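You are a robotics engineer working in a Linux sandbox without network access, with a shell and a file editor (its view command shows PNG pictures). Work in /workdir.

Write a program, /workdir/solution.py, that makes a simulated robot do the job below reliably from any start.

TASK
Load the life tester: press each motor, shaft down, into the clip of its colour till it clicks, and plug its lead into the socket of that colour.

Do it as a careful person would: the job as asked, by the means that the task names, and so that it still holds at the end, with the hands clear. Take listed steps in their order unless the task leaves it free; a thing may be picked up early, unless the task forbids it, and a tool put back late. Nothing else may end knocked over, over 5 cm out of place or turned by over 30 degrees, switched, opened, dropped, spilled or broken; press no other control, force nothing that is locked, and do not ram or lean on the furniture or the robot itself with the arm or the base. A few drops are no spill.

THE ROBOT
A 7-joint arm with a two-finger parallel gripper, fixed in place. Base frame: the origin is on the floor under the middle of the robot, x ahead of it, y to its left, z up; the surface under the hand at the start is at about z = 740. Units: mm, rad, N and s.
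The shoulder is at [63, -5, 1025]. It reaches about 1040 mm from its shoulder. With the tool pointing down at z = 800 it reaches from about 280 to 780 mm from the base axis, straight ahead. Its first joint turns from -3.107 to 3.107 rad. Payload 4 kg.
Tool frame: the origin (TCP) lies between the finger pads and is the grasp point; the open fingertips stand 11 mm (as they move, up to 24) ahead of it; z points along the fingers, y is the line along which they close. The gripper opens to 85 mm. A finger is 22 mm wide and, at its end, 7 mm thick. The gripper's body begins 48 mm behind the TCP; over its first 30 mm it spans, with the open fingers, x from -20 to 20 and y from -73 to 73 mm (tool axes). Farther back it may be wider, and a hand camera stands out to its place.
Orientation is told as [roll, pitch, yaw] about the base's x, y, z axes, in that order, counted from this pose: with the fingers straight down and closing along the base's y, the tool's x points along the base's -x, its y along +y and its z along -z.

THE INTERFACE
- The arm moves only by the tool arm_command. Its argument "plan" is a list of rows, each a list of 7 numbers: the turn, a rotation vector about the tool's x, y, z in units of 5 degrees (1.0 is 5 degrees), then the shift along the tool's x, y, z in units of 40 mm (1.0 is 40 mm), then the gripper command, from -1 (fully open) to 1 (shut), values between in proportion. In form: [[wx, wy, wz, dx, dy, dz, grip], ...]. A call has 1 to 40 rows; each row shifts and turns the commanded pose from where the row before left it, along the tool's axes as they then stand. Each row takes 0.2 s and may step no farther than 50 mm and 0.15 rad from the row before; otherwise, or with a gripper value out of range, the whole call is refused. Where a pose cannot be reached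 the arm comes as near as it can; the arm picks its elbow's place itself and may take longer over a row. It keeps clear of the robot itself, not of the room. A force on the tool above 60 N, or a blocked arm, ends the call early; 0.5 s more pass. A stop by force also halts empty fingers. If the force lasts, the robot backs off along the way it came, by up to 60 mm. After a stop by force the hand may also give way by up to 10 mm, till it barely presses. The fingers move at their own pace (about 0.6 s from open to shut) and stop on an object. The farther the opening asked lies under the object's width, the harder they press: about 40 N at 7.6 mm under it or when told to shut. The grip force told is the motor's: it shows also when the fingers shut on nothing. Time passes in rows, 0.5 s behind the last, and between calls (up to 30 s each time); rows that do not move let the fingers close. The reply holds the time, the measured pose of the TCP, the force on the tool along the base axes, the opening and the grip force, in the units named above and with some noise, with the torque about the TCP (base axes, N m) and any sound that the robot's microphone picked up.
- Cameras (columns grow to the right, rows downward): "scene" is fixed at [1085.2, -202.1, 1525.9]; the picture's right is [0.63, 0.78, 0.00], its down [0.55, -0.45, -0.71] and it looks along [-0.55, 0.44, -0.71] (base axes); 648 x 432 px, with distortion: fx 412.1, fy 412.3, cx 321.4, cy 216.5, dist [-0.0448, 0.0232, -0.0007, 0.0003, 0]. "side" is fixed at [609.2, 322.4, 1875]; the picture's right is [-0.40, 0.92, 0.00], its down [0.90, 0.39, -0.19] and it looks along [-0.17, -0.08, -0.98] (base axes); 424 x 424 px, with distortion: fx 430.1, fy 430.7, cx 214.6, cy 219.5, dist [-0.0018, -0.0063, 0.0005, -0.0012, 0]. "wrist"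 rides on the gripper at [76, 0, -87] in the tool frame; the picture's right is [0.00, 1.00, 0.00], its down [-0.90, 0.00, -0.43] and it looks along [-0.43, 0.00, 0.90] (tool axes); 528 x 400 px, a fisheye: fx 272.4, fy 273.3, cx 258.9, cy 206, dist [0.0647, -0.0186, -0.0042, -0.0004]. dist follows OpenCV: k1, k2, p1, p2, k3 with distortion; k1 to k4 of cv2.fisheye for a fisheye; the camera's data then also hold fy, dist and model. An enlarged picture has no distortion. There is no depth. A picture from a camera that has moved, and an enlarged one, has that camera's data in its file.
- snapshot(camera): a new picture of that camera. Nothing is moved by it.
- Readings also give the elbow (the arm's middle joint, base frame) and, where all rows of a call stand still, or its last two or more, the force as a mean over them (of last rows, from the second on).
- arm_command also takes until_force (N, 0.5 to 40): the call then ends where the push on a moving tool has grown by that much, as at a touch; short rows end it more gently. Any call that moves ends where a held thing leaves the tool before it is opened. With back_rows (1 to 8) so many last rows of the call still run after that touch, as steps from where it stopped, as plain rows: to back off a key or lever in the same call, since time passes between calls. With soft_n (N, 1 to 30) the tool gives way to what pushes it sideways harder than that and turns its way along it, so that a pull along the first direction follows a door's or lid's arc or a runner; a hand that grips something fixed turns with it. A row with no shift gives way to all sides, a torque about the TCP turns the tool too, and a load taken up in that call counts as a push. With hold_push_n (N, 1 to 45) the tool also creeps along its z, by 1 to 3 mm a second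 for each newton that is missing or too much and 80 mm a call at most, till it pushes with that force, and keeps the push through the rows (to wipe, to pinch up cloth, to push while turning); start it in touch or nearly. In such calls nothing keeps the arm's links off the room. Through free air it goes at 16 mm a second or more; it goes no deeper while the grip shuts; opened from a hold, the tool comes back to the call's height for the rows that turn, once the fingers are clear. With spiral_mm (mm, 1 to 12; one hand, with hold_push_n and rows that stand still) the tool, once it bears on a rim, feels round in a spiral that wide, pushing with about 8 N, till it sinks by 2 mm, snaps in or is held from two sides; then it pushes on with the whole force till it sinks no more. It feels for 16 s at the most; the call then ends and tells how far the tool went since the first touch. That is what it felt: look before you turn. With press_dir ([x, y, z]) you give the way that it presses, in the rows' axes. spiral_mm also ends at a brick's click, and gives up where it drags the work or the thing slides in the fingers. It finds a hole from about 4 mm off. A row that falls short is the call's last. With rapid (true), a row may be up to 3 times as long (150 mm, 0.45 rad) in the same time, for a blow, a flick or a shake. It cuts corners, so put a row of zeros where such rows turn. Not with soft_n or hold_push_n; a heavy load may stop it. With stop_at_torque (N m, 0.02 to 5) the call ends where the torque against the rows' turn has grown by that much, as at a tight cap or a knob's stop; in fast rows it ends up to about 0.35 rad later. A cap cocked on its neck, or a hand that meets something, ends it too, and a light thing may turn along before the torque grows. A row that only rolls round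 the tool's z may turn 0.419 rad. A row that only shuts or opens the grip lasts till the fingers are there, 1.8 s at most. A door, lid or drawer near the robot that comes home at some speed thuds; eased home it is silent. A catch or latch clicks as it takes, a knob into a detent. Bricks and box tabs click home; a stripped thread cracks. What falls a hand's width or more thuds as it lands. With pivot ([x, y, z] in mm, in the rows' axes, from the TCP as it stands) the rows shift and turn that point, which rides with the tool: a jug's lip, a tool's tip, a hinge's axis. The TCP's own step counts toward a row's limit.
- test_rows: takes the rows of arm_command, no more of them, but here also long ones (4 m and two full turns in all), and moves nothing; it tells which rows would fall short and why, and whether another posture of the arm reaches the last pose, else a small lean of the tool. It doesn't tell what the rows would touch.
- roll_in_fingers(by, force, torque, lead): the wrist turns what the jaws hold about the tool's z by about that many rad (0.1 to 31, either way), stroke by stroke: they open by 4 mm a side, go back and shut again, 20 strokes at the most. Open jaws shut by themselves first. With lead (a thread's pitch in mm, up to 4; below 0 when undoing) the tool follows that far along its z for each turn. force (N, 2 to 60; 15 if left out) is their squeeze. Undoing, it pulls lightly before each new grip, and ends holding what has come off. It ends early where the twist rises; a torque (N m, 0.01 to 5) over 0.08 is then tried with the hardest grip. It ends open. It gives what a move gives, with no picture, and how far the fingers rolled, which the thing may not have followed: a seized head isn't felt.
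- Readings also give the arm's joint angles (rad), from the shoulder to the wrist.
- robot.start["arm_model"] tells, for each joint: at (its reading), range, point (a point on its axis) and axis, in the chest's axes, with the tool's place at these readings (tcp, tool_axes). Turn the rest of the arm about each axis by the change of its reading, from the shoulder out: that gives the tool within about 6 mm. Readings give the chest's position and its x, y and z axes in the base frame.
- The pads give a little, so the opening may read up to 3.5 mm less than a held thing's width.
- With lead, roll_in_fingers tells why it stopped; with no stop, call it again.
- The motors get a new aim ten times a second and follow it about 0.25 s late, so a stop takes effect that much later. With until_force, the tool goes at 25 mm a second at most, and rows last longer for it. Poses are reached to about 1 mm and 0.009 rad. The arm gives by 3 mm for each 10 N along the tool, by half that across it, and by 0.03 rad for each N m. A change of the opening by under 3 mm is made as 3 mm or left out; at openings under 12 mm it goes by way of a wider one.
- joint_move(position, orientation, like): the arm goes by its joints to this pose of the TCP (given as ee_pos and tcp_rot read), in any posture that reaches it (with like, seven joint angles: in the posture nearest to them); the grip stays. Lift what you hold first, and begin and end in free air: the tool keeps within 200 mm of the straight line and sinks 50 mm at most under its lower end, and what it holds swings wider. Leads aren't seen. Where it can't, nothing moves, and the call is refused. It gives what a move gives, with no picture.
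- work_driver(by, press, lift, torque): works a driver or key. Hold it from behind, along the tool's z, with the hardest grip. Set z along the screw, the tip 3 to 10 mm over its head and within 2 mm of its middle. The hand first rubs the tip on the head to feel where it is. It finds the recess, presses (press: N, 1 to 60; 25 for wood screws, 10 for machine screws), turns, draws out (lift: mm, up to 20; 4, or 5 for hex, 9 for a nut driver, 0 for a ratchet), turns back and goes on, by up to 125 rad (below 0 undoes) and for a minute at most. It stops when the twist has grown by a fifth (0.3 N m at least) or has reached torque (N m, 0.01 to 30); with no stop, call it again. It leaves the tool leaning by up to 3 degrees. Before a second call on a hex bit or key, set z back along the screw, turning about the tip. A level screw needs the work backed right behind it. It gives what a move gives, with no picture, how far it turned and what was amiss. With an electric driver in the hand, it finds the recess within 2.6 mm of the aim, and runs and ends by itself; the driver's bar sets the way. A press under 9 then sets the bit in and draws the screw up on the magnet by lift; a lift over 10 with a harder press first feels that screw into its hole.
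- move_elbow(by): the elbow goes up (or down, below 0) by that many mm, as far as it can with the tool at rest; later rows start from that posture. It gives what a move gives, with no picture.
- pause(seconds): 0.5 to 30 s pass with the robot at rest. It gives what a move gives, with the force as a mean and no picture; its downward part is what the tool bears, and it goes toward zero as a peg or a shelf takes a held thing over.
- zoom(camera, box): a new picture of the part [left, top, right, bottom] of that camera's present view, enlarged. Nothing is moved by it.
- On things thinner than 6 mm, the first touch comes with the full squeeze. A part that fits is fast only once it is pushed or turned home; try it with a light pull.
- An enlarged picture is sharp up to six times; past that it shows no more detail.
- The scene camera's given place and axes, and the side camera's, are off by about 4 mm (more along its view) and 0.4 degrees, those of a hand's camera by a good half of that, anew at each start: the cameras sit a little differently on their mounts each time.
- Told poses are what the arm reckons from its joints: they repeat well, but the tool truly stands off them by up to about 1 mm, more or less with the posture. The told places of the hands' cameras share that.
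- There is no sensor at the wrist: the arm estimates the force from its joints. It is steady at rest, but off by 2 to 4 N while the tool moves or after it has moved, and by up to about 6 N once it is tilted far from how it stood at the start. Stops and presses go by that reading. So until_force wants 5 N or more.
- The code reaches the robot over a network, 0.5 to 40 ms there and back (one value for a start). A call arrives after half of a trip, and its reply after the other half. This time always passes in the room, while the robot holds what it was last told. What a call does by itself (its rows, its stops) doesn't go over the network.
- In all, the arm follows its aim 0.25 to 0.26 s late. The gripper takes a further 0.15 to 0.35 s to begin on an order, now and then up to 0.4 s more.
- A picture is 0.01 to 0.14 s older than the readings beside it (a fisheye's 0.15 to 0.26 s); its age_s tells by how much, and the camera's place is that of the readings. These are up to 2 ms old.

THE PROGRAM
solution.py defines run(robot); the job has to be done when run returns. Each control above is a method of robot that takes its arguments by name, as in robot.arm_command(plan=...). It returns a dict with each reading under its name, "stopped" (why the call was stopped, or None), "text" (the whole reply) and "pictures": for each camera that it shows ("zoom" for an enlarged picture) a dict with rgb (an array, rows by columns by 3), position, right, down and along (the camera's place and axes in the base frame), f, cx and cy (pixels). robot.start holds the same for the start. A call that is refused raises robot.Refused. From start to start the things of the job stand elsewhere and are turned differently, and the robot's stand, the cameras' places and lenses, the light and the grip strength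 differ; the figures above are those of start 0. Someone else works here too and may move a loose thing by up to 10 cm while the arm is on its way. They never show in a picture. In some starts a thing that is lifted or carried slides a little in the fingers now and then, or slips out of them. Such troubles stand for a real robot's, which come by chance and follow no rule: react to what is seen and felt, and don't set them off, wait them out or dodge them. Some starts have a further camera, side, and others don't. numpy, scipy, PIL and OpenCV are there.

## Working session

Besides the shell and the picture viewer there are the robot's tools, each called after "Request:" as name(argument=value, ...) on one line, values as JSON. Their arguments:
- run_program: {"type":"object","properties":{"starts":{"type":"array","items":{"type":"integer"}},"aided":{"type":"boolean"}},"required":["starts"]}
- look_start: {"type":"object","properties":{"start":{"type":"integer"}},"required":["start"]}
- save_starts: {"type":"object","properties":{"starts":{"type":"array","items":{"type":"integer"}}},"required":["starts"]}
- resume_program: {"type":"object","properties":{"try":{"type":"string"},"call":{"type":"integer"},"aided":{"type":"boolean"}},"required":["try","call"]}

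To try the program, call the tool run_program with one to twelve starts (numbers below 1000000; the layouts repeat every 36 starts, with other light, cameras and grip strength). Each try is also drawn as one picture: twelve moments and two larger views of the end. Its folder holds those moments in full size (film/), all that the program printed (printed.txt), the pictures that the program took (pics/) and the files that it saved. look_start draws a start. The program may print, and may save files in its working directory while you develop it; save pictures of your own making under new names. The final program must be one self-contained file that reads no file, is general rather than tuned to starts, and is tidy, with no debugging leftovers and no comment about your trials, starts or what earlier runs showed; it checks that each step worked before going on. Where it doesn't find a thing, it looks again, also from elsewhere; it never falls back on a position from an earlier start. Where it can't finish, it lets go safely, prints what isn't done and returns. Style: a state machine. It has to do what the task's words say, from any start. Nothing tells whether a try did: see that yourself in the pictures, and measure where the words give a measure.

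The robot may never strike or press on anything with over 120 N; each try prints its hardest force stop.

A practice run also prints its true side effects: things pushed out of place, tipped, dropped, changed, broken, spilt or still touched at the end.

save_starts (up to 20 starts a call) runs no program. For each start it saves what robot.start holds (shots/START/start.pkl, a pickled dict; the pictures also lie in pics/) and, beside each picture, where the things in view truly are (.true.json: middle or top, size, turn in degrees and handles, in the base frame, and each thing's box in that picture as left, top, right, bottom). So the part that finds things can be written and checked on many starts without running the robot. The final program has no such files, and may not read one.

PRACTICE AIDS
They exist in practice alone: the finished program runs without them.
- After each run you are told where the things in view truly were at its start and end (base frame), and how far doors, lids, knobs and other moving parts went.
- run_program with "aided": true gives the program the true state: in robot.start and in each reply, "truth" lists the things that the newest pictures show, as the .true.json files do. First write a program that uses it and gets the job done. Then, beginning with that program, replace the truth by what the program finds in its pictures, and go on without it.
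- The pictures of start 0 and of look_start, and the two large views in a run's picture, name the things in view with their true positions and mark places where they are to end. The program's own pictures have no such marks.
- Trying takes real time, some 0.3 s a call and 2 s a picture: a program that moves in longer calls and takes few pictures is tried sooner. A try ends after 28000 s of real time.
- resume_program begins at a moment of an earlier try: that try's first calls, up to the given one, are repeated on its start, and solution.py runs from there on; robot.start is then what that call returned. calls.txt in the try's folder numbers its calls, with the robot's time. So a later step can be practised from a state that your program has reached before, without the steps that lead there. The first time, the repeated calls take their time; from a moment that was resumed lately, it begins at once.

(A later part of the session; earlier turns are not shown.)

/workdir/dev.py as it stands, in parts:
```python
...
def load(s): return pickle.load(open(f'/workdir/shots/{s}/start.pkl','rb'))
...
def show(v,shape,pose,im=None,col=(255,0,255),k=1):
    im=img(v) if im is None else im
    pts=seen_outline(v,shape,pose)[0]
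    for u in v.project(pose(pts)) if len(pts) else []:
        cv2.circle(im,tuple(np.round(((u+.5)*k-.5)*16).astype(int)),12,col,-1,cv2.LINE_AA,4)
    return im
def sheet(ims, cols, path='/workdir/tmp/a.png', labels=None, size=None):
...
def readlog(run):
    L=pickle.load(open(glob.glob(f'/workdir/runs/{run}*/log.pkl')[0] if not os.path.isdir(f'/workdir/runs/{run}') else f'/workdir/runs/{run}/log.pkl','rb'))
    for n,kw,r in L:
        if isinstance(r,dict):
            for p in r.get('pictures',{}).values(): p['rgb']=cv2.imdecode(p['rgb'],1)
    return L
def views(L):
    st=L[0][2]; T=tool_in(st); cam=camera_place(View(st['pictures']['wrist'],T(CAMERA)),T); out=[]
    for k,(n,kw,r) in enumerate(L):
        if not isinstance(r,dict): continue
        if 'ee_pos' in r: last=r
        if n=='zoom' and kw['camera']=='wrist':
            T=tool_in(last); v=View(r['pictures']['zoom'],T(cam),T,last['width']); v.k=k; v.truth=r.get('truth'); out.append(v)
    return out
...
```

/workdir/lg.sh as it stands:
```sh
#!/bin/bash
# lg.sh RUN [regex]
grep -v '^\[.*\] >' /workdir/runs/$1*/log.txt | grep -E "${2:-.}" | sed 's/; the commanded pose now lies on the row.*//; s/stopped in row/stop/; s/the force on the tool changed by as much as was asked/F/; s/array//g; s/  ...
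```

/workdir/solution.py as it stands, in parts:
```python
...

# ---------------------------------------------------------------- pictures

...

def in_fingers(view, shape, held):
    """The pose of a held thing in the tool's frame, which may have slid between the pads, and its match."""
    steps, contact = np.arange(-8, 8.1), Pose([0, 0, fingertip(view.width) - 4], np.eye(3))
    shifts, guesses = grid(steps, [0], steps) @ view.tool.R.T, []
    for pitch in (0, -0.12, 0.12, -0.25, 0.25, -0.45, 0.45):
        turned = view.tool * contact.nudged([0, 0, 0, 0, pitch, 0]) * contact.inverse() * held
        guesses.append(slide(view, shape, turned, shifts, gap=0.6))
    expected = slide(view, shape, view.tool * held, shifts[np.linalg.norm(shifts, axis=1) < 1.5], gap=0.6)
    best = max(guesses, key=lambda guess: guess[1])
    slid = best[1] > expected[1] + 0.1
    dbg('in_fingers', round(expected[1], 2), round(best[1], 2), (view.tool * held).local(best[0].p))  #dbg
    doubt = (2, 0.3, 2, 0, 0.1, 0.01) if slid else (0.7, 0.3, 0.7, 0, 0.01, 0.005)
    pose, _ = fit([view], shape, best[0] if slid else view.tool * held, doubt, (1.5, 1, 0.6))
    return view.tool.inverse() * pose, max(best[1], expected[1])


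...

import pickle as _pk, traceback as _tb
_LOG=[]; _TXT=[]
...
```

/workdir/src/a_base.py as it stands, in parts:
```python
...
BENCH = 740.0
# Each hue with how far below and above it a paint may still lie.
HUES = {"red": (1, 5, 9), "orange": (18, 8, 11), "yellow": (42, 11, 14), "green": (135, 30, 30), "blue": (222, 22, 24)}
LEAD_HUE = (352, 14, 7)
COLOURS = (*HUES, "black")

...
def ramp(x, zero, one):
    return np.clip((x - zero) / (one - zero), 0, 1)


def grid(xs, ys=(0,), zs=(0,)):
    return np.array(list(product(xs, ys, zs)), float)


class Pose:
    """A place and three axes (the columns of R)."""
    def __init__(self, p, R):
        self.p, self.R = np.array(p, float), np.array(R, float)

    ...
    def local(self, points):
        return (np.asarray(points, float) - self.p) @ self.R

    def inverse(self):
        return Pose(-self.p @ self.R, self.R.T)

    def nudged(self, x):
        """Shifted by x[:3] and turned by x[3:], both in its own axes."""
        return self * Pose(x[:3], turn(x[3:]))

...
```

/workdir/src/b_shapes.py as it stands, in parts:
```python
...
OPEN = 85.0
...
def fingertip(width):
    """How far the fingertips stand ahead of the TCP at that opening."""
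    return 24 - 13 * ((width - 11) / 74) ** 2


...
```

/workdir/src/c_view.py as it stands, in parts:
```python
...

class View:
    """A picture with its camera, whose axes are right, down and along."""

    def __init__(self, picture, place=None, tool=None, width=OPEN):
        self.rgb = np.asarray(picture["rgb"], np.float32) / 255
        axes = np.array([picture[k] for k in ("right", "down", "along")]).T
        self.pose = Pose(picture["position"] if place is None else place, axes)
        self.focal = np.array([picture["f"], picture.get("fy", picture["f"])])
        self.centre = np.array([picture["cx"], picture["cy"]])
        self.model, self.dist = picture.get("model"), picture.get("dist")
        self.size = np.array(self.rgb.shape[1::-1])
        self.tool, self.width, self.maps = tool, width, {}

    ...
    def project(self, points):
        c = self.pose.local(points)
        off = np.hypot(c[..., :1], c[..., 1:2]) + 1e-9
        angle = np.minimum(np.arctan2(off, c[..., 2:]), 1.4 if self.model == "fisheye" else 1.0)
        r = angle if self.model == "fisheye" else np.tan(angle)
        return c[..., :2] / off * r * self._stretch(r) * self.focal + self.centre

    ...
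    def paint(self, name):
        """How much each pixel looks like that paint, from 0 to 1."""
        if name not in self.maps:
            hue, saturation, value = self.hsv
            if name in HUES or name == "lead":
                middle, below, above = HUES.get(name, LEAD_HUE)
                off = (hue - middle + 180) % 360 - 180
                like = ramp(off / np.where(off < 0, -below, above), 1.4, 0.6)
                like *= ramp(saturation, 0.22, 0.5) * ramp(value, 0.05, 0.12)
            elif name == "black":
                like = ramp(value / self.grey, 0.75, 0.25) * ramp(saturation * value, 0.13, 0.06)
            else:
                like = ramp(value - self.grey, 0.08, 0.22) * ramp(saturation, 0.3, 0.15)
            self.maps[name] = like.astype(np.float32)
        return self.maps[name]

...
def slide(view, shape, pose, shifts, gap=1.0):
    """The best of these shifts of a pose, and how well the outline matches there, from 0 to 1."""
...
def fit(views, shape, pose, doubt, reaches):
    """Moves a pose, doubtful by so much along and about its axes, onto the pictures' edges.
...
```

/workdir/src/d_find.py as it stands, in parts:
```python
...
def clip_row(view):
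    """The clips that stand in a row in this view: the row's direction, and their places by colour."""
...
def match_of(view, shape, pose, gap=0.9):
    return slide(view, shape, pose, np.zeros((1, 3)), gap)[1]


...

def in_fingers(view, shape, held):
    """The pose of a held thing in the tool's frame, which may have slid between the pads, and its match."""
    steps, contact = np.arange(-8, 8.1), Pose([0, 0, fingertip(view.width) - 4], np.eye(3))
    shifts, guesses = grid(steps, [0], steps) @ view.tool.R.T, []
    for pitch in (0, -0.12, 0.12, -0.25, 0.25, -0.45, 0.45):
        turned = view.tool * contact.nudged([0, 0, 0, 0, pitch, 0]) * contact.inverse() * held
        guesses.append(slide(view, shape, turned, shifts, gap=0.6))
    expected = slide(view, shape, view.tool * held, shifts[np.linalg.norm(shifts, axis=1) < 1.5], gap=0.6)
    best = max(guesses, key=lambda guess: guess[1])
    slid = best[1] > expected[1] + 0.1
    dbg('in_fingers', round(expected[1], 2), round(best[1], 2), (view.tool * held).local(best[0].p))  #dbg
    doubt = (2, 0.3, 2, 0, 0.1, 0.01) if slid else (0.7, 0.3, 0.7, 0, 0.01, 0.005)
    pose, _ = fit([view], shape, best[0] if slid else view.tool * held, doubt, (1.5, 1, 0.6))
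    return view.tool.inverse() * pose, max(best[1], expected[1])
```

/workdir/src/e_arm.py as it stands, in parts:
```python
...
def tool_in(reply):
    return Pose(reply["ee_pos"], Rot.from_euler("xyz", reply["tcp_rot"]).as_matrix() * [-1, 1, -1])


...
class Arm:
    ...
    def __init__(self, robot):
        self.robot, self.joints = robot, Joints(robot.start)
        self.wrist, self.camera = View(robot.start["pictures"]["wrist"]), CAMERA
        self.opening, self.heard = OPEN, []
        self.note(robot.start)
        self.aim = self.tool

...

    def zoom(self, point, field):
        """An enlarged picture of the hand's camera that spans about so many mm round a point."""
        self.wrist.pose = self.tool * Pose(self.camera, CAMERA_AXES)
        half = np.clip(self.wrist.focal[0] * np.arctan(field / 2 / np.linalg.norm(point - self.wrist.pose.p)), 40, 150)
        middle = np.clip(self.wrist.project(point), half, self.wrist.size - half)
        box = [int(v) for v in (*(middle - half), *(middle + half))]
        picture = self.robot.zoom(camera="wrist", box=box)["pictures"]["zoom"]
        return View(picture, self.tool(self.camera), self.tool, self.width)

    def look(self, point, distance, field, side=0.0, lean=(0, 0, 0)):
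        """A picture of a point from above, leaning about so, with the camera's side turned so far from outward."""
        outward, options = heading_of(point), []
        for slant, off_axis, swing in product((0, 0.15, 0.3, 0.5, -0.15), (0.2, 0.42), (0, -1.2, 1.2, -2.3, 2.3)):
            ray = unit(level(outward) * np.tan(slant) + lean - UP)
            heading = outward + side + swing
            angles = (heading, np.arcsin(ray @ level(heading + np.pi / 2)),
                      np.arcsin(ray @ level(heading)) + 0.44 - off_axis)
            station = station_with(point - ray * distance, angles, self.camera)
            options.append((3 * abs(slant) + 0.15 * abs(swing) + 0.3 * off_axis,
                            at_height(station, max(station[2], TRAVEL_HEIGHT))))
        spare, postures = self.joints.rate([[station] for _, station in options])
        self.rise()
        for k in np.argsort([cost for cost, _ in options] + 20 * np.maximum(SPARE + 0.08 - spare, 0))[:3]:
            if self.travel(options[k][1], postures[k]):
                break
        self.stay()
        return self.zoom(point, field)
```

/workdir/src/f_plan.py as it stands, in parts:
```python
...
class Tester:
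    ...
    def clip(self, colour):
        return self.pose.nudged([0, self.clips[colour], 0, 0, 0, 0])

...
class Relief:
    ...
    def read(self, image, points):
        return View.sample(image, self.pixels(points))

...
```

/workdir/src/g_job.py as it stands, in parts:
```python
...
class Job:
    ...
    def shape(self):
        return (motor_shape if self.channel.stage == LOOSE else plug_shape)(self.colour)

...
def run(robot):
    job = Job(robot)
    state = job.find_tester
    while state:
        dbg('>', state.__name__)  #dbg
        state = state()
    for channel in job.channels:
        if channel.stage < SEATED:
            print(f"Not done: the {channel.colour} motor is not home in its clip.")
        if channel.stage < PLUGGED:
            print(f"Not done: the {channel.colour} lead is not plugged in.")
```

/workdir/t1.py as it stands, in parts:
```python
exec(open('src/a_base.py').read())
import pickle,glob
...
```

View /workdir/tmp/a.png

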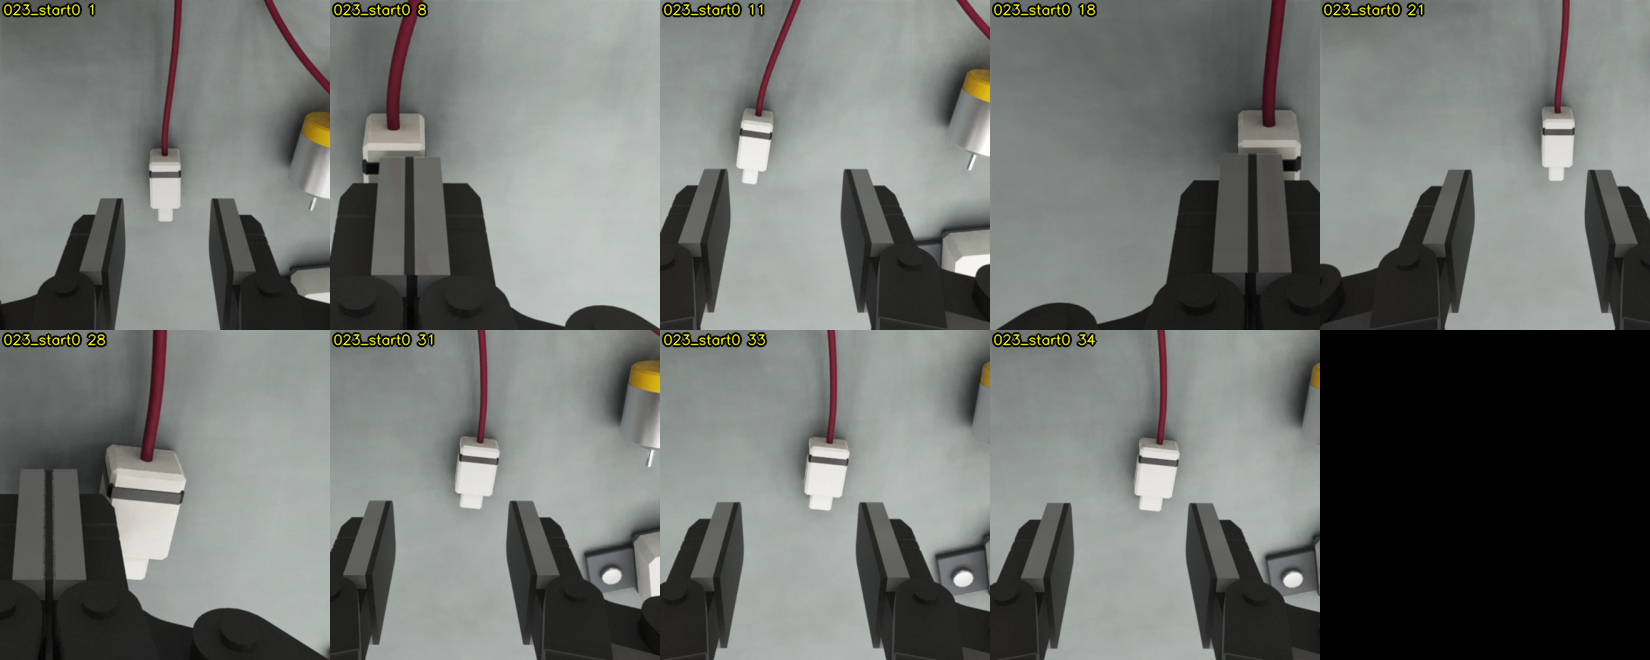

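```bash
cd /workdir
python - <<'E'
exec(open('/workdir/dev.py').read())
runs=[os.path.basename(p) for p in sorted(glob.glob('runs/01[457]_*')+glob.glob('runs/020_*')) if os.path.exists(p+'/log.pkl')]
print(len(runs))
out={}
for run in runs:
    L=readlog(run); V=views(L)
    rows=[]
    for v in V[:6]:
        h,s,val=v.hsv; m=(s<0.3)&(v.hand_mask==0); c=np.median(v.rgb[m],0); rows.append(c/c.mean())
    v=V[0]; h,s,val=v.hsv
    yel=(h>28)&(h<60)&(v.hand_mask==0)&(val>0.3)
    hist=np.histogram(s[yel],np.arange(0,1.01,0.1))[0]
    print(run,np.round(rows[0],2),np.round(np.std(rows,0).max(),3),round(v.grey,2),hist//100)
E
```

```text
17
014_start15 [0.98 1.04 0.99] 0.006 0.38 [ 27 256 183   3   1   1   1   1   8   2]
014_start2 [1.02 1.02 0.96] 0.004 0.52 [374 341 170   7   1   1   1   1   7   4]
015_start0 [0.97 1.03 1.  ] 0.005 0.52 [ 66 294  13   7   1   1   1   1   5   1]
015_start1 [0.96 1.04 1.  ] 0.004 0.32 [ 44 183 142   2   0   1   1   1   5   1]
015_start10 [1.04 1.06 0.9 ] 0.006 0.4 [  3 554 208 159   6   1   1   1   5   2]
015_start11 [1.03 1.02 0.96] 0.008 0.4 [1422  101  313   17   34    0    1    1    5    3]
015_start12 [1.   1.04 0.96] 0.004 0.37 [ 25 115 232  17  17   0   0   1   5   2]
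015_start3 [0.99 1.03 0.99] 0.005 0.46 [ 21 310  33   2   1   0   1   1   5   1]Traceback (most recent call last):
  File "<stdin>", line 10, in <module>
IndexError: list index out of range
```

```bash
cd /workdir && cat > rp.py <<'E'
# replays a run's own solution.py against its log and keeps the inputs of in_fingers
import sys,pickle,glob,cv2,numpy as np
run=sys.argv[1]
L=pickle.load(open(f'runs/{run}/log.pkl','rb'))
for n,kw,r in L:
    if isinstance(r,dict):
        for p in r.get('pictures',{}).values(): p['rgb']=cv2.imdecode(p['rgb'],1)
src=open(f'runs/{run}/solution.py').read()
G={'__name__':'x'}; exec(src[:src.index('import pickle as _pk')],G)
G['dbg']=lambda *a:None; G['TRUTH']=lambda n:None
class R:
    class Refused(Exception): pass
    start=L[0][2]; k=0
    def __getattr__(s,name):
        def call(**kw):
            R.k+=1; n,_,r=L[R.k]; assert n==name,(R.k,n,name)
            if isinstance(r,str): raise R.Refused(r)
            return r
        return call
out=[]; f=G['in_fingers']
def hook(view,shape,held):
    out.append((run,R.k,list(map(str,shape.paints)),held.p,held.R)); return f(view,shape,held)
G['in_fingers']=hook
try: G['run'](R())
except Exception as e: print('stop',repr(e))
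pickle.dump(out,open(f'tmp/held_{run}.pkl','wb')); print(run,len(out))
E
(python rp.py 020_start0 & python rp.py 020_start9; wait; python rp.py 019_start1 & python rp.py 018_start1; wait) 2>&1 | tail -12
```

```text
020_start9 12
Not done: the black lead is not plugged in.
Not done: the blue motor is not home in its clip.
Not done: the blue lead is not plugged in.
Not done: the yellow motor is not home in its clip.
Not done: the yellow lead is not plugged in.
Not done: the red motor is not home in its clip.
Not done: the red lead is not plugged in.
020_start0 11
stop NameError("name '_LOG' is not defined")
018_start1 0
019_start1 12
```

```bash
cd /workdir && cp -r src src_old2 && python - <<'E'
import re
p='src/c_view.py'; s=open(p).read()
s=s.replace('''    def __init__(self, picture, place=None, tool=None, width=OPEN):
        self.rgb = np.asarray(picture["rgb"], np.float32) / 255
''','''    def __init__(self, picture, place=None, tool=None, width=OPEN, tint=1.0):
        self.rgb = np.float32(np.asarray(picture["rgb"]) / 255 / tint).clip(0, 1)
''')
s=s.replace('''class View:
''','''def tint_of(picture):
    """The colour cast of a picture that mostly shows the grey bench."""
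    rgb = np.asarray(picture["rgb"], float).reshape(-1, 3)
    pale = rgb[(rgb.min(1) > 0.7 * rgb.max(1)) & (rgb.max(1) > 50)]
    colour = np.median(pale, 0) if len(pale) else np.ones(3)
    return colour / colour.mean()


class View:
''',1)
s=s.replace('''                middle, below, above = HUES.get(name, LEAD_HUE)
''','''                middle, below, above, pale = HUES.get(name, LEAD_HUE)
''')
s=s.replace("like *= ramp(saturation, 0.22, 0.5) *","like *= ramp(saturation, pale, pale + 0.28) *")
open(p,'w').write(s)
p='src/a_base.py'; s=open(p).read()
s=s.replace('''# Each hue with how far below and above it a paint may still lie.
HUES = {"red": (1, 5, 9), "orange": (18, 8, 11), "yellow": (42, 11, 14), "green": (135, 30, 30), "blue": (222, 22, 24)}
LEAD_HUE = (352, 14, 7)
''','''# Each paint's hue, how far below and above that it may lie, and the saturation at which it counts as pale.
HUES = {"red": (1, 5, 9, 0.22), "orange": (18, 8, 11, 0.26), "yellow": (42, 11, 14, 0.3),
        "green": (135, 30, 30, 0.22), "blue": (222, 22, 24, 0.22)}
LEAD_HUE = (352, 14, 7, 0.22)
''')
open(p,'w').write(s)
p='src/e_arm.py'; s=open(p).read()
s=s.replace('''        self.opening, self.heard = OPEN, []
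''','''        self.opening, self.heard, self.tints = OPEN, [], []
''')
s=s.replace('''    def zoom(self, point, field):''','''    def zoom(self, point, field, of_bench=False):''')
s=s.replace('''        return View(picture, self.tool(self.camera), self.tool, self.width)
''','''        if of_bench:
            self.tints.append(tint_of(picture))
        return View(picture, self.tool(self.camera), self.tool, self.width, np.median(self.tints, 0))
''')
s=s.replace('''        return self.zoom(point, field)
''','''        return self.zoom(point, field, of_bench=True)
''')
open(p,'w').write(s)
p='dev.py'; s=open(p).read()
s=s.replace("out=[]\n    for k,(n,kw,r) in enumerate(L):","out=[]; tint=None\n    for k,(n,kw,r) in enumerate(L):")
s=s.replace("T=tool_in(last); v=View(r['pictures']['zoom'],T(cam),T,last['width'])","tint=tint_of(r['pictures']['zoom']) if tint is None else tint\n            T=tool_in(last); v=View(r['pictures']['zoom'],T(cam),T,last['width'],tint)")
open(p,'w').write(s)
E
cat > t13.py <<'E'
exec(open('/workdir/dev.py').read())
runs=[os.path.basename(p) for p in sorted(glob.glob('runs/01[457]_*')+glob.glob('runs/020_*')) if os.path.exists(p+'/log.pkl')]
for run in runs:
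    L=readlog(run); V=views(L)
    if not V: continue
    v=V[0]; r=clip_row(v); h,s,val=v.hsv; hs=[]
    if r:
        for c in HUES:
            if c in r[1]:
                u=v.project(r[1][c]); m=np.zeros(h.shape,np.uint8); cv2.circle(m,tuple(int(x) for x in u),16,1,-1); m=(m>0)&(s>0.4)
                hs.append(f"{c[0]} {np.median((h[m]+30)%360-30):.0f}/{np.median(s[m]):.2f}")
    print(run,r and len(r[1]),*hs)
E
python t13.py; head -30 t11.py | cut -c1-170
```

```text
014_start15 6 r 1/0.87 o 13/0.82 y 36/0.87 g 131/0.61 b 226/0.72
014_start2 6 r 1/0.87 o 14/0.81 y 37/0.89 g 130/0.61 b 227/0.67
015_start0 6 r 0/0.85 o 14/0.78 y 39/0.86 g 133/0.68 b 226/0.69
015_start1 6 r 0/0.87 o 13/0.82 y 36/0.87 g 133/0.69 b 226/0.74
015_start10 6 r 1/0.85 o 13/0.80 y 36/0.86 g 131/0.65 b 228/0.66
015_start11 6 r 1/0.87 o 13/0.81 y 37/0.89 g 130/0.62 b 227/0.69
015_start12 6 r 1/0.88 o 13/0.81 y 37/0.88 g 132/0.63 b 226/0.70
015_start3 6 r 0/0.85 o 14/0.80 y 38/0.86 g 133/0.68 b 226/0.68
015_start5 6 r 1/0.86 o 15/0.80 y 38/0.87 g 131/0.62 b 226/0.67
015_start6 6 r 1/0.86 o 14/0.81 y 38/0.88 g 132/0.70 b 227/0.68
015_start7 6 r 0/0.85 o 13/0.80 y 37/0.86 g 134/0.70 b 226/0.70
015_start8 6 r 1/0.84 o 14/0.76 y 38/0.85 g 133/0.66 b 227/0.64
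015_start9 6 r 1/0.86 o 14/0.82 y 38/0.87 g 132/0.63 b 226/0.70
020_start0 5 o 16/0.79 y 38/0.86 g 132/0.59 b 226/0.64
020_start10 6 r 1/0.85 o 14/0.80 y 36/0.84 g 128/0.55 b 227/0.65
020_start9 5 o 15/0.80 y 37/0.86 g 132/0.60 b 226/0.67
exec(open('/workdir/dev.py').read())
L=readlog('016_start1'); V={v.k:v for v in views(L)}
ims=[];labs=[]
for k,c in ((212,'red'),(230,'black'),(440,'yellow'),(481,'orange'),(691,'green'),(733,'blue')):
    v=V[k]; t=time.time(); F=find_plugs(v,c); dt=time.time()-t
    if not F: print(k,'none'); continue
    p,m=F[0]
    v2=V[min(j for j in V if j>k)]
    t=time.time(); p2,m2=refind(v2,plug_shape(c),p,settle_plug)
    tr=[t_['centre'] for t_ in v.truth if t_['name'].startswith(c+'-')]
    print(k,c,p([-10.5,0,0]),'roll %.2f pitch %.2f m %.2f'%(roll_of(p),-p.R[2,0],m),'|',p2([-10.5,0,0]),'roll %.2f pitch %.2f m %.2f'%(roll_of(p2),-p2.R[2,0],m2),tr,round
    for vv,pp in ((v,p),(v2,p2)):
        u=vv.project(pp([-8,0,0])); h=int(28*vv.scale(pp.p)); k_=300/(2*h)
        im=cv2.resize(img(vv),None,fx=k_,fy=k_,interpolation=cv2.INTER_CUBIC); im=show(vv,plug_shape(c),pp,im,k=k_)
        im=cv2.getRectSubPix(im,(300,300),tuple(map(float,u*k_))); ims.append(im); labs.append(f'{vv.k} {c}')
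sheet(ims,4,labels=labs)
```

```bash
cd /workdir && python - <<'E'
p='src/a_base.py'; s=open(p).read()
s=s.replace('''HUES = {"red": (1, 5, 9, 0.22), "orange": (18, 8, 11, 0.26), "yellow": (42, 11, 14, 0.3),
        "green": (135, 30, 30, 0.22), "blue": (222, 22, 24, 0.22)}
LEAD_HUE = (352, 14, 7, 0.22)''','''HUES = {"red": (0, 5, 8, 0.22), "orange": (16, 8, 11, 0.26), "yellow": (39, 11, 14, 0.3),
        "green": (132, 30, 30, 0.22), "blue": (225, 24, 24, 0.22)}
LEAD_HUE = (350, 14, 7, 0.22)''')
open(p,'w').write(s)
p='src/d_find.py'; s=open(p).read()
i=s.index('def in_fingers')
s=s[:i]+'''def in_fingers(view, shape, held):
    """The pose in the tool's frame of a held thing that may have slid or swung, and how well it fits, from 0 to 1."""
    def rated(pose, doubt):
        pose, share = fit([view], shape, pose, doubt, (1.5, 1, 0.6))
        return share + match_of(view, shape, pose, 0.5), share, view.tool.inverse() * pose

    unmoved = rated(view.tool * held, (0.7, 0.3, 0.7, 0, 0.01, 0.005))
    steps, contact = np.arange(-12, 12.1), Pose([0, 0, fingertip(view.width) - 6], np.eye(3))
    shifts = grid(steps, [0], steps) @ view.tool.R.T
    swung = [view.tool * contact.nudged([0, 0, 0, 0, pitch, 0]) * contact.inverse() * held
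             for pitch in np.linspace(-1.5, 1.5, 21)]
    guesses = sorted((slide(view, shape, pose, shifts, gap=0.6) for pose in swung), key=lambda guess: -guess[1])
    moved = max((rated(pose, (2, 0.3, 2, 0, 0.1, 0.01)) for pose, _ in guesses[:5]), key=lambda one: one[0])
    dbg('in_fingers', np.array(unmoved[:2]) * 10, np.array(moved[:2]) * 10, held.local(moved[2].p), round(float((held.R.T @ moved[2].R)[2, 0]), 2))  #dbg
    _, share, pose = moved if moved[0] > unmoved[0] + 0.15 else unmoved
    return pose, share

'''
open(p,'w').write(s)
E
cat > t14.py <<'E'
exec(open('/workdir/dev.py').read())
np.set_printoptions(precision=1)
S=[x for f in sorted(glob.glob('tmp/held_*.pkl')) for x in pickle.load(open(f,'rb'))]
def dbg(*a): print('  ',*a[1:],end=' ')
VV={}; ims=[];labs=[]
for run,k,paints,p,R in S:
    if run not in VV: VV[run]={v.k:v for v in views(readlog(run))}
    v=VV[run][k]; plug=paints[0]=='white'; c=paints[2] if plug else paints[0]
    if (sys.argv[1]=='p')!=plug: continue
    sh=(plug_shape if plug else motor_shape)(c); t=time.time()
    print(run[2:3]+run[-1],k,c[:3],end='')
    h,share=in_fingers(v,sh,Pose(p,R)); print('%.1fs'%(time.time()-t))
    im=show(v,sh,v.tool*h); u=v.project(v.tool(h([-8 if plug else 14,0,0])))
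    ims.append(cv2.getRectSubPix(im,(300,300),tuple(map(float,u)))); labs.append(f'{run[2:3]+run[-1]} {k} {share:.2f}')
sheet(ims,7,labels=labs,size=250)
E
python t14.py m; cp tmp/a.png tmp/b.png; python t14.py p
```

```text
91 41 red   [10.7  6.6] [11.4  7.3] [ 0.2 -0.4 -2. ] 0.01 0.3s
91 115 yel   [11.9  7. ] [12.4  7.4] [-0.3 -0.2  0.4] -0.01 0.4s
91 212 gre   [9.3 5.9] [9.4 5.9] [ 1.6 -0.2  1.3] -0.01 0.3s
91 270 blu   [12.2  6.9] [13.   7.6] [-0.3 -0.3  0.7] -0.02 0.3s
91 378 ora   [13.2  7.9] [13.4  7.9] [-0.2 -0.3 -1.3] -0.01 0.3s
91 515 bla   [8.8 5.4] [8.9 5.3] [-0.6 -0.4 -0.2] 0.0 0.3s
00 41 bla   [10.3  6.5] [10.4  6.6] [-0.1 -0.2  0.2] -0.0 0.3s
00 183 ora   [12.7  7.4] [13.1  7.7] [ 1.  -0.2 -0.2] -0.03 0.3s
00 269 blu   [2.  1.7] [13.  8.] [ 6.9 -0.3 -0.6] -0.82 0.3s
00 407 gre   [11.   6.7] [10.6  6.6] [ 0.2 -0.3 -0.9] 0.02 0.3s
00 587 yel   [6.1 3.4] [9.3 5. ] [  1.9  -0.1 -10.9] 0.04 0.3s
00 701 red   [3.5 2.2] [13.8  8.1] [ 4.5 -0.4  0.4] 0.0 0.3s
09 59 red   [9.7 5.8] [10.5  6.7] [-0.5 -0.4  2.3] -0.02 0.3s
09 160 yel   [13.1  7.7] [13.4  8. ] [ 0.7 -0.1  0.7] -0.01 0.3s
09 228 gre   [8.1 4.9] [9.6 6.1] [ 1.  -0.  -0.1] -0.0 0.3s
09 293 blu   [12.8  7.6] [12.9  7.7] [ 0.1 -0.2  0.5] -0.01 0.3s
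09 355 ora   [11.6  6.2] [11.8  6.8] [ 0.5 -0.3 -1.4] 0.03 0.3s
09 437 bla   [7.6 4.6] [8.3 6. ] [-0.2 -0.5  1.2] -0.03 0.3s
91 78 red   [13.6  8.8] [13.5  8.5] [ 0.4  0.3 -0.7] 0.0 0.3s
91 152 yel   [13.1  7.7] [13.1  7.8] [-1.   0.3 -0.3] 0.0 0.2s
91 249 gre   [10.1  6.1] [9.2 5.2] [-4.9  0.2 -2.5] -0.38 0.2s
91 357 blu   [11.6  7.1] [11.7  7.2] [ 0.6  0.1 -0.3] 0.0 0.2s
91 490 ora   [11.2  6.6] [11.2  6.6] [ 1.4  0.2 -0.5] 0.01 0.2s
91 556 bla   [12.4  7.9] [12.6  8.1] [ 0.1  0.3 -0. ] 0.0 0.2s
00 225 ora   [13.3  7.5] [13.4  7.6] [ 0.1  0.3 -0.7] -0.0 0.2s
00 478 gre   [9.1 5. ] [10.2  5.8] [ 1.7  0.3 -6. ] 0.01 0.2s
00 489 gre   [7.2 3.8] [16.8  9.1] [-4.7 -0.2  4.2] 0.16 0.2s
00 512 gre   [14.2  7.8] [14.2  7.8] [-0.4  0.1  0.2] -0.01 0.2s
00 968 gre   [15.7  9.4] [15.9  9.4] [ 0.1  0.1 -0.6] 0.0 0.2s
09 97 red   [13.3  8.1] [13.4  8.2] [-0.6  0.3 -0.1] -0.0 0.2s
09 201 yel   [14.9  8.8] [14.9  8.8] [ 0.1  0.2 -0.6] 0.0 0.2s
09 266 gre   [11.7  7.2] [10.1  6. ] [ -9.5   0.2 -20.3] -0.76 0.2s
09 331 blu   [13.7  8.1] [14.1  8.6] [-0.1  0.3 -0.1] 0.0 0.2s
09 393 ora   [14.4  9.1] [14.3  9.1] [ 0.1  0.3 -0.4] -0.0 0.2s
09 475 bla   [12.   7.9] [11.9  7.7] [-0.8  0.1  0.2] 0.0 0.2s
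```

View /workdir/tmp/b.png

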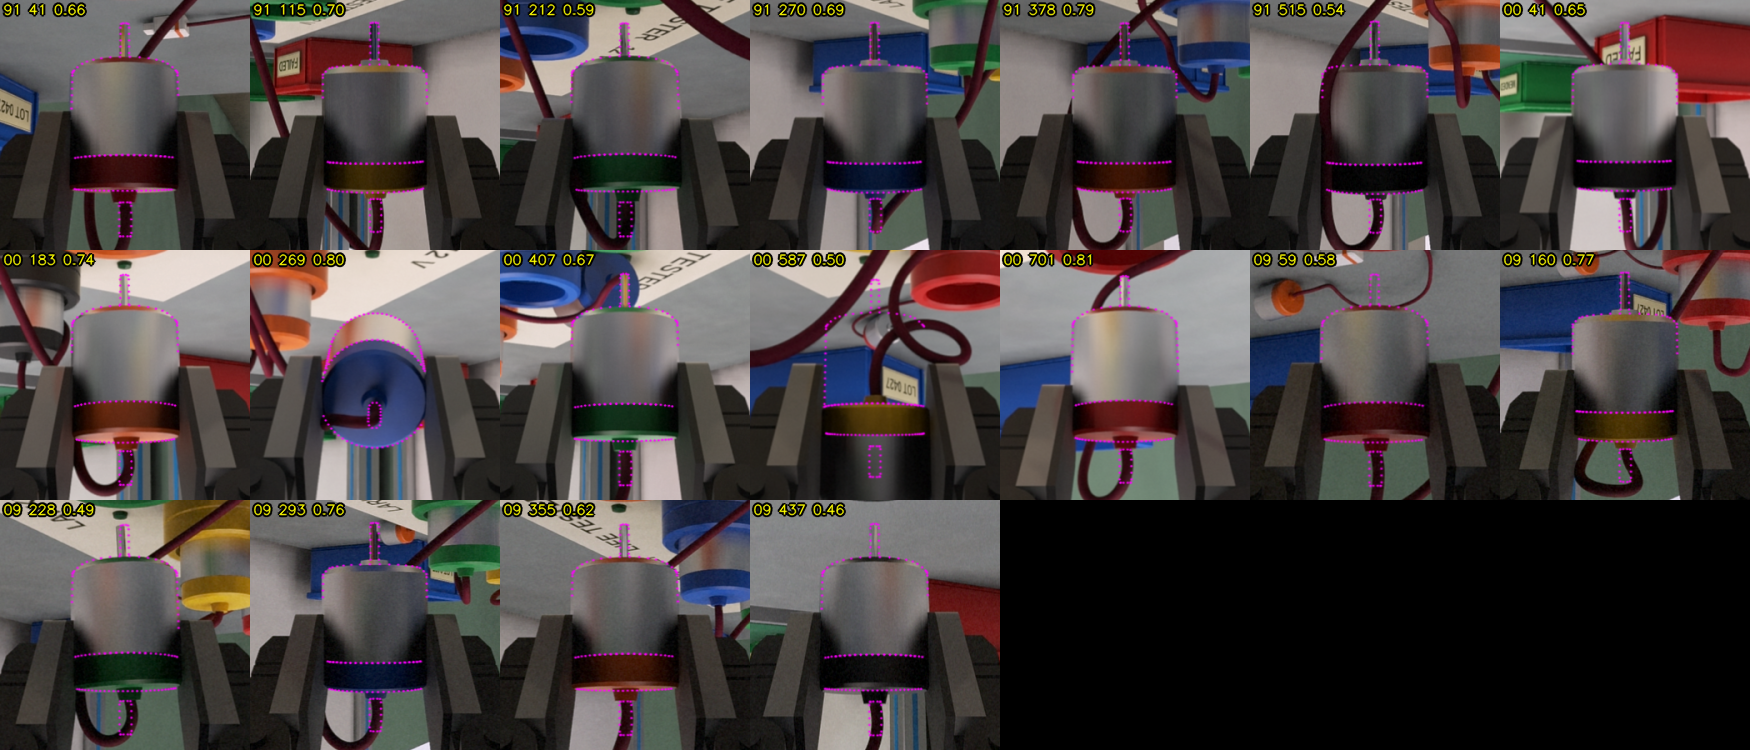

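View /workdir/tmp/a.png

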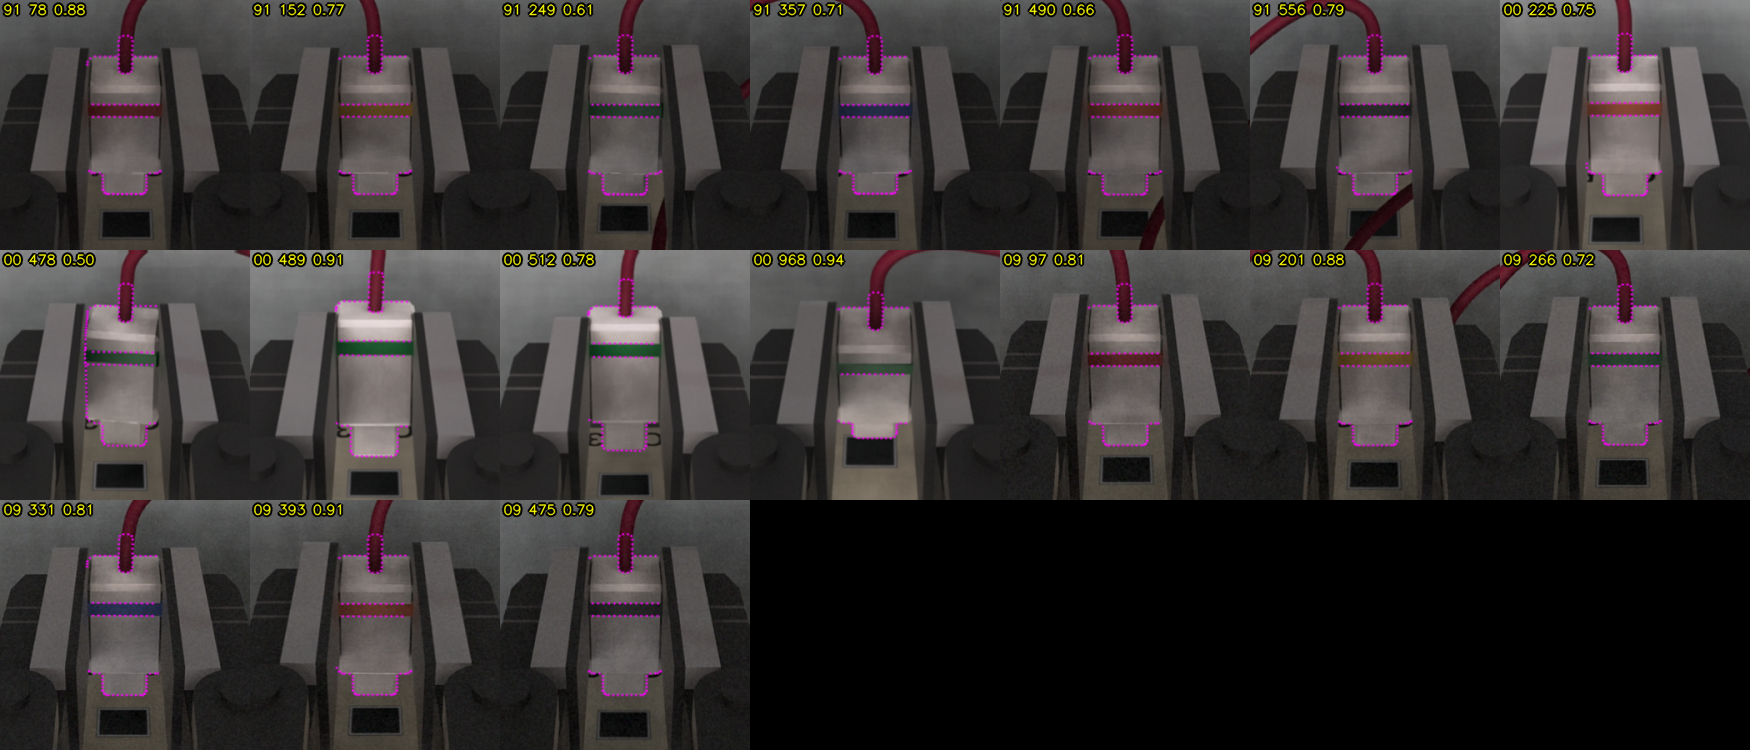

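```bash
cd /workdir && ./lg.sh 020_start9 'seen|hover' 90 | awk '{printf "%s | ", $0} NR%3==0{print ""}' | sed 's/pitch//g; s/hover//g' | cut -c1-220; ./lg.sh 019_start1 'seen'; python - <<'E'
exec(open('/workdir/dev.py').read())
# row at which the snap came, as a measure of the force
for run in ('019_start1','020_start0','020_start9'):
    L=readlog(run); o=[]
    for n,kw,r in L:
        if isinstance(r,dict) and 'snap' in r.get('text','') and n=='arm_command':
            d=np.array(kw['plan'])[:,3:6]; o.append(('P' if r['width']>14 and r['width']<16 else 'M')+(re.findall(r'row (\d+)',r['stopped'] or '') or ['-'])[0]+'/'+str(len(d)))
    print(run,o)
E
```

```text
[30]  [0.2 -0.5 -1.5] 750.7  0.04 roll -0.0 0.71 | [48]  [0.4 -1. -1.6] 750.8  -0.02 roll -0.0 0.72 | [90]  [1.4 0.1 -0. ] 746.1  0.0 roll 0.0 0.8 | 
[131]  [-1.4 0.1 0.5] 753.1  -0.01 roll -0.0 0.56 | [149]  [-1.5 -1.2 0.2] 752.9  0.01 roll -0.0 0.65 | [194]  [1.5 -0.3 0.3] 746.5  0.0 roll 0.0 0.79 | 
[217]  [0.6 -1.1 -0.3] 752.4  -0.0 roll 0.0 0.74 | [259]  [0. -0.5 0.2] 746.2  0.07 roll 0.01 0.78 | [282]  [-0.2 -0.1 0.3] 753.0  0.01 roll 0.0 0.73 | 
[324]  [-0.7 -0.1 -0. ] 746.2  0.0 roll 0.01 0.79 | [344]  [-0.6 0.5 0.3] 752.4  0.01 roll -0.0 0.74 | [386]  [-0.1 1.2 -0.1] 746.0  0.0 roll 0.0 0.8 | 
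[406]  [0.8 0.1 1.3] 753.2  -0.05 roll 0.0 0.35 | [426]  [0.7 -1.3 -2.2] 750.2  -0.02 roll 0.0 0.62 | [468]  [-0.4 0.8 0.2] 746.2  0.0 roll -0.0 0.74 | 
[485] seen red 18.0 0.74 1.0 0.57 | [488] seen yellow 18.5 0.67 0.5 0.41 | [491] seen green 18.0 0.68 1.0 0.3 | 
[494] seen blue 18.5 0.76 0.3 0.34 | [497] seen orange 18.5 0.7 0.3 0.35 | [500] seen black 18.0 0.77 0.8 0.52 | 
019_start1 ['M-/13', 'P14/14', 'M-/15', 'P13/14', 'M-/15', 'P14/14', 'M-/14', 'P14/14', 'M-/16', 'P-/14', 'M-/2', 'P14/14']
020_start0 ['M-/15', 'M-/14', 'P13/14', 'M15/15', 'M-/14', 'M-/14', 'P15/15']
020_start9 ['M14/14', 'P-/14', 'M-/14', 'P-/14', 'M14/14', 'P-/14', 'M14/14', 'P14/14', 'M14/14', 'P14/14', 'M14/14', 'P14/14']
```

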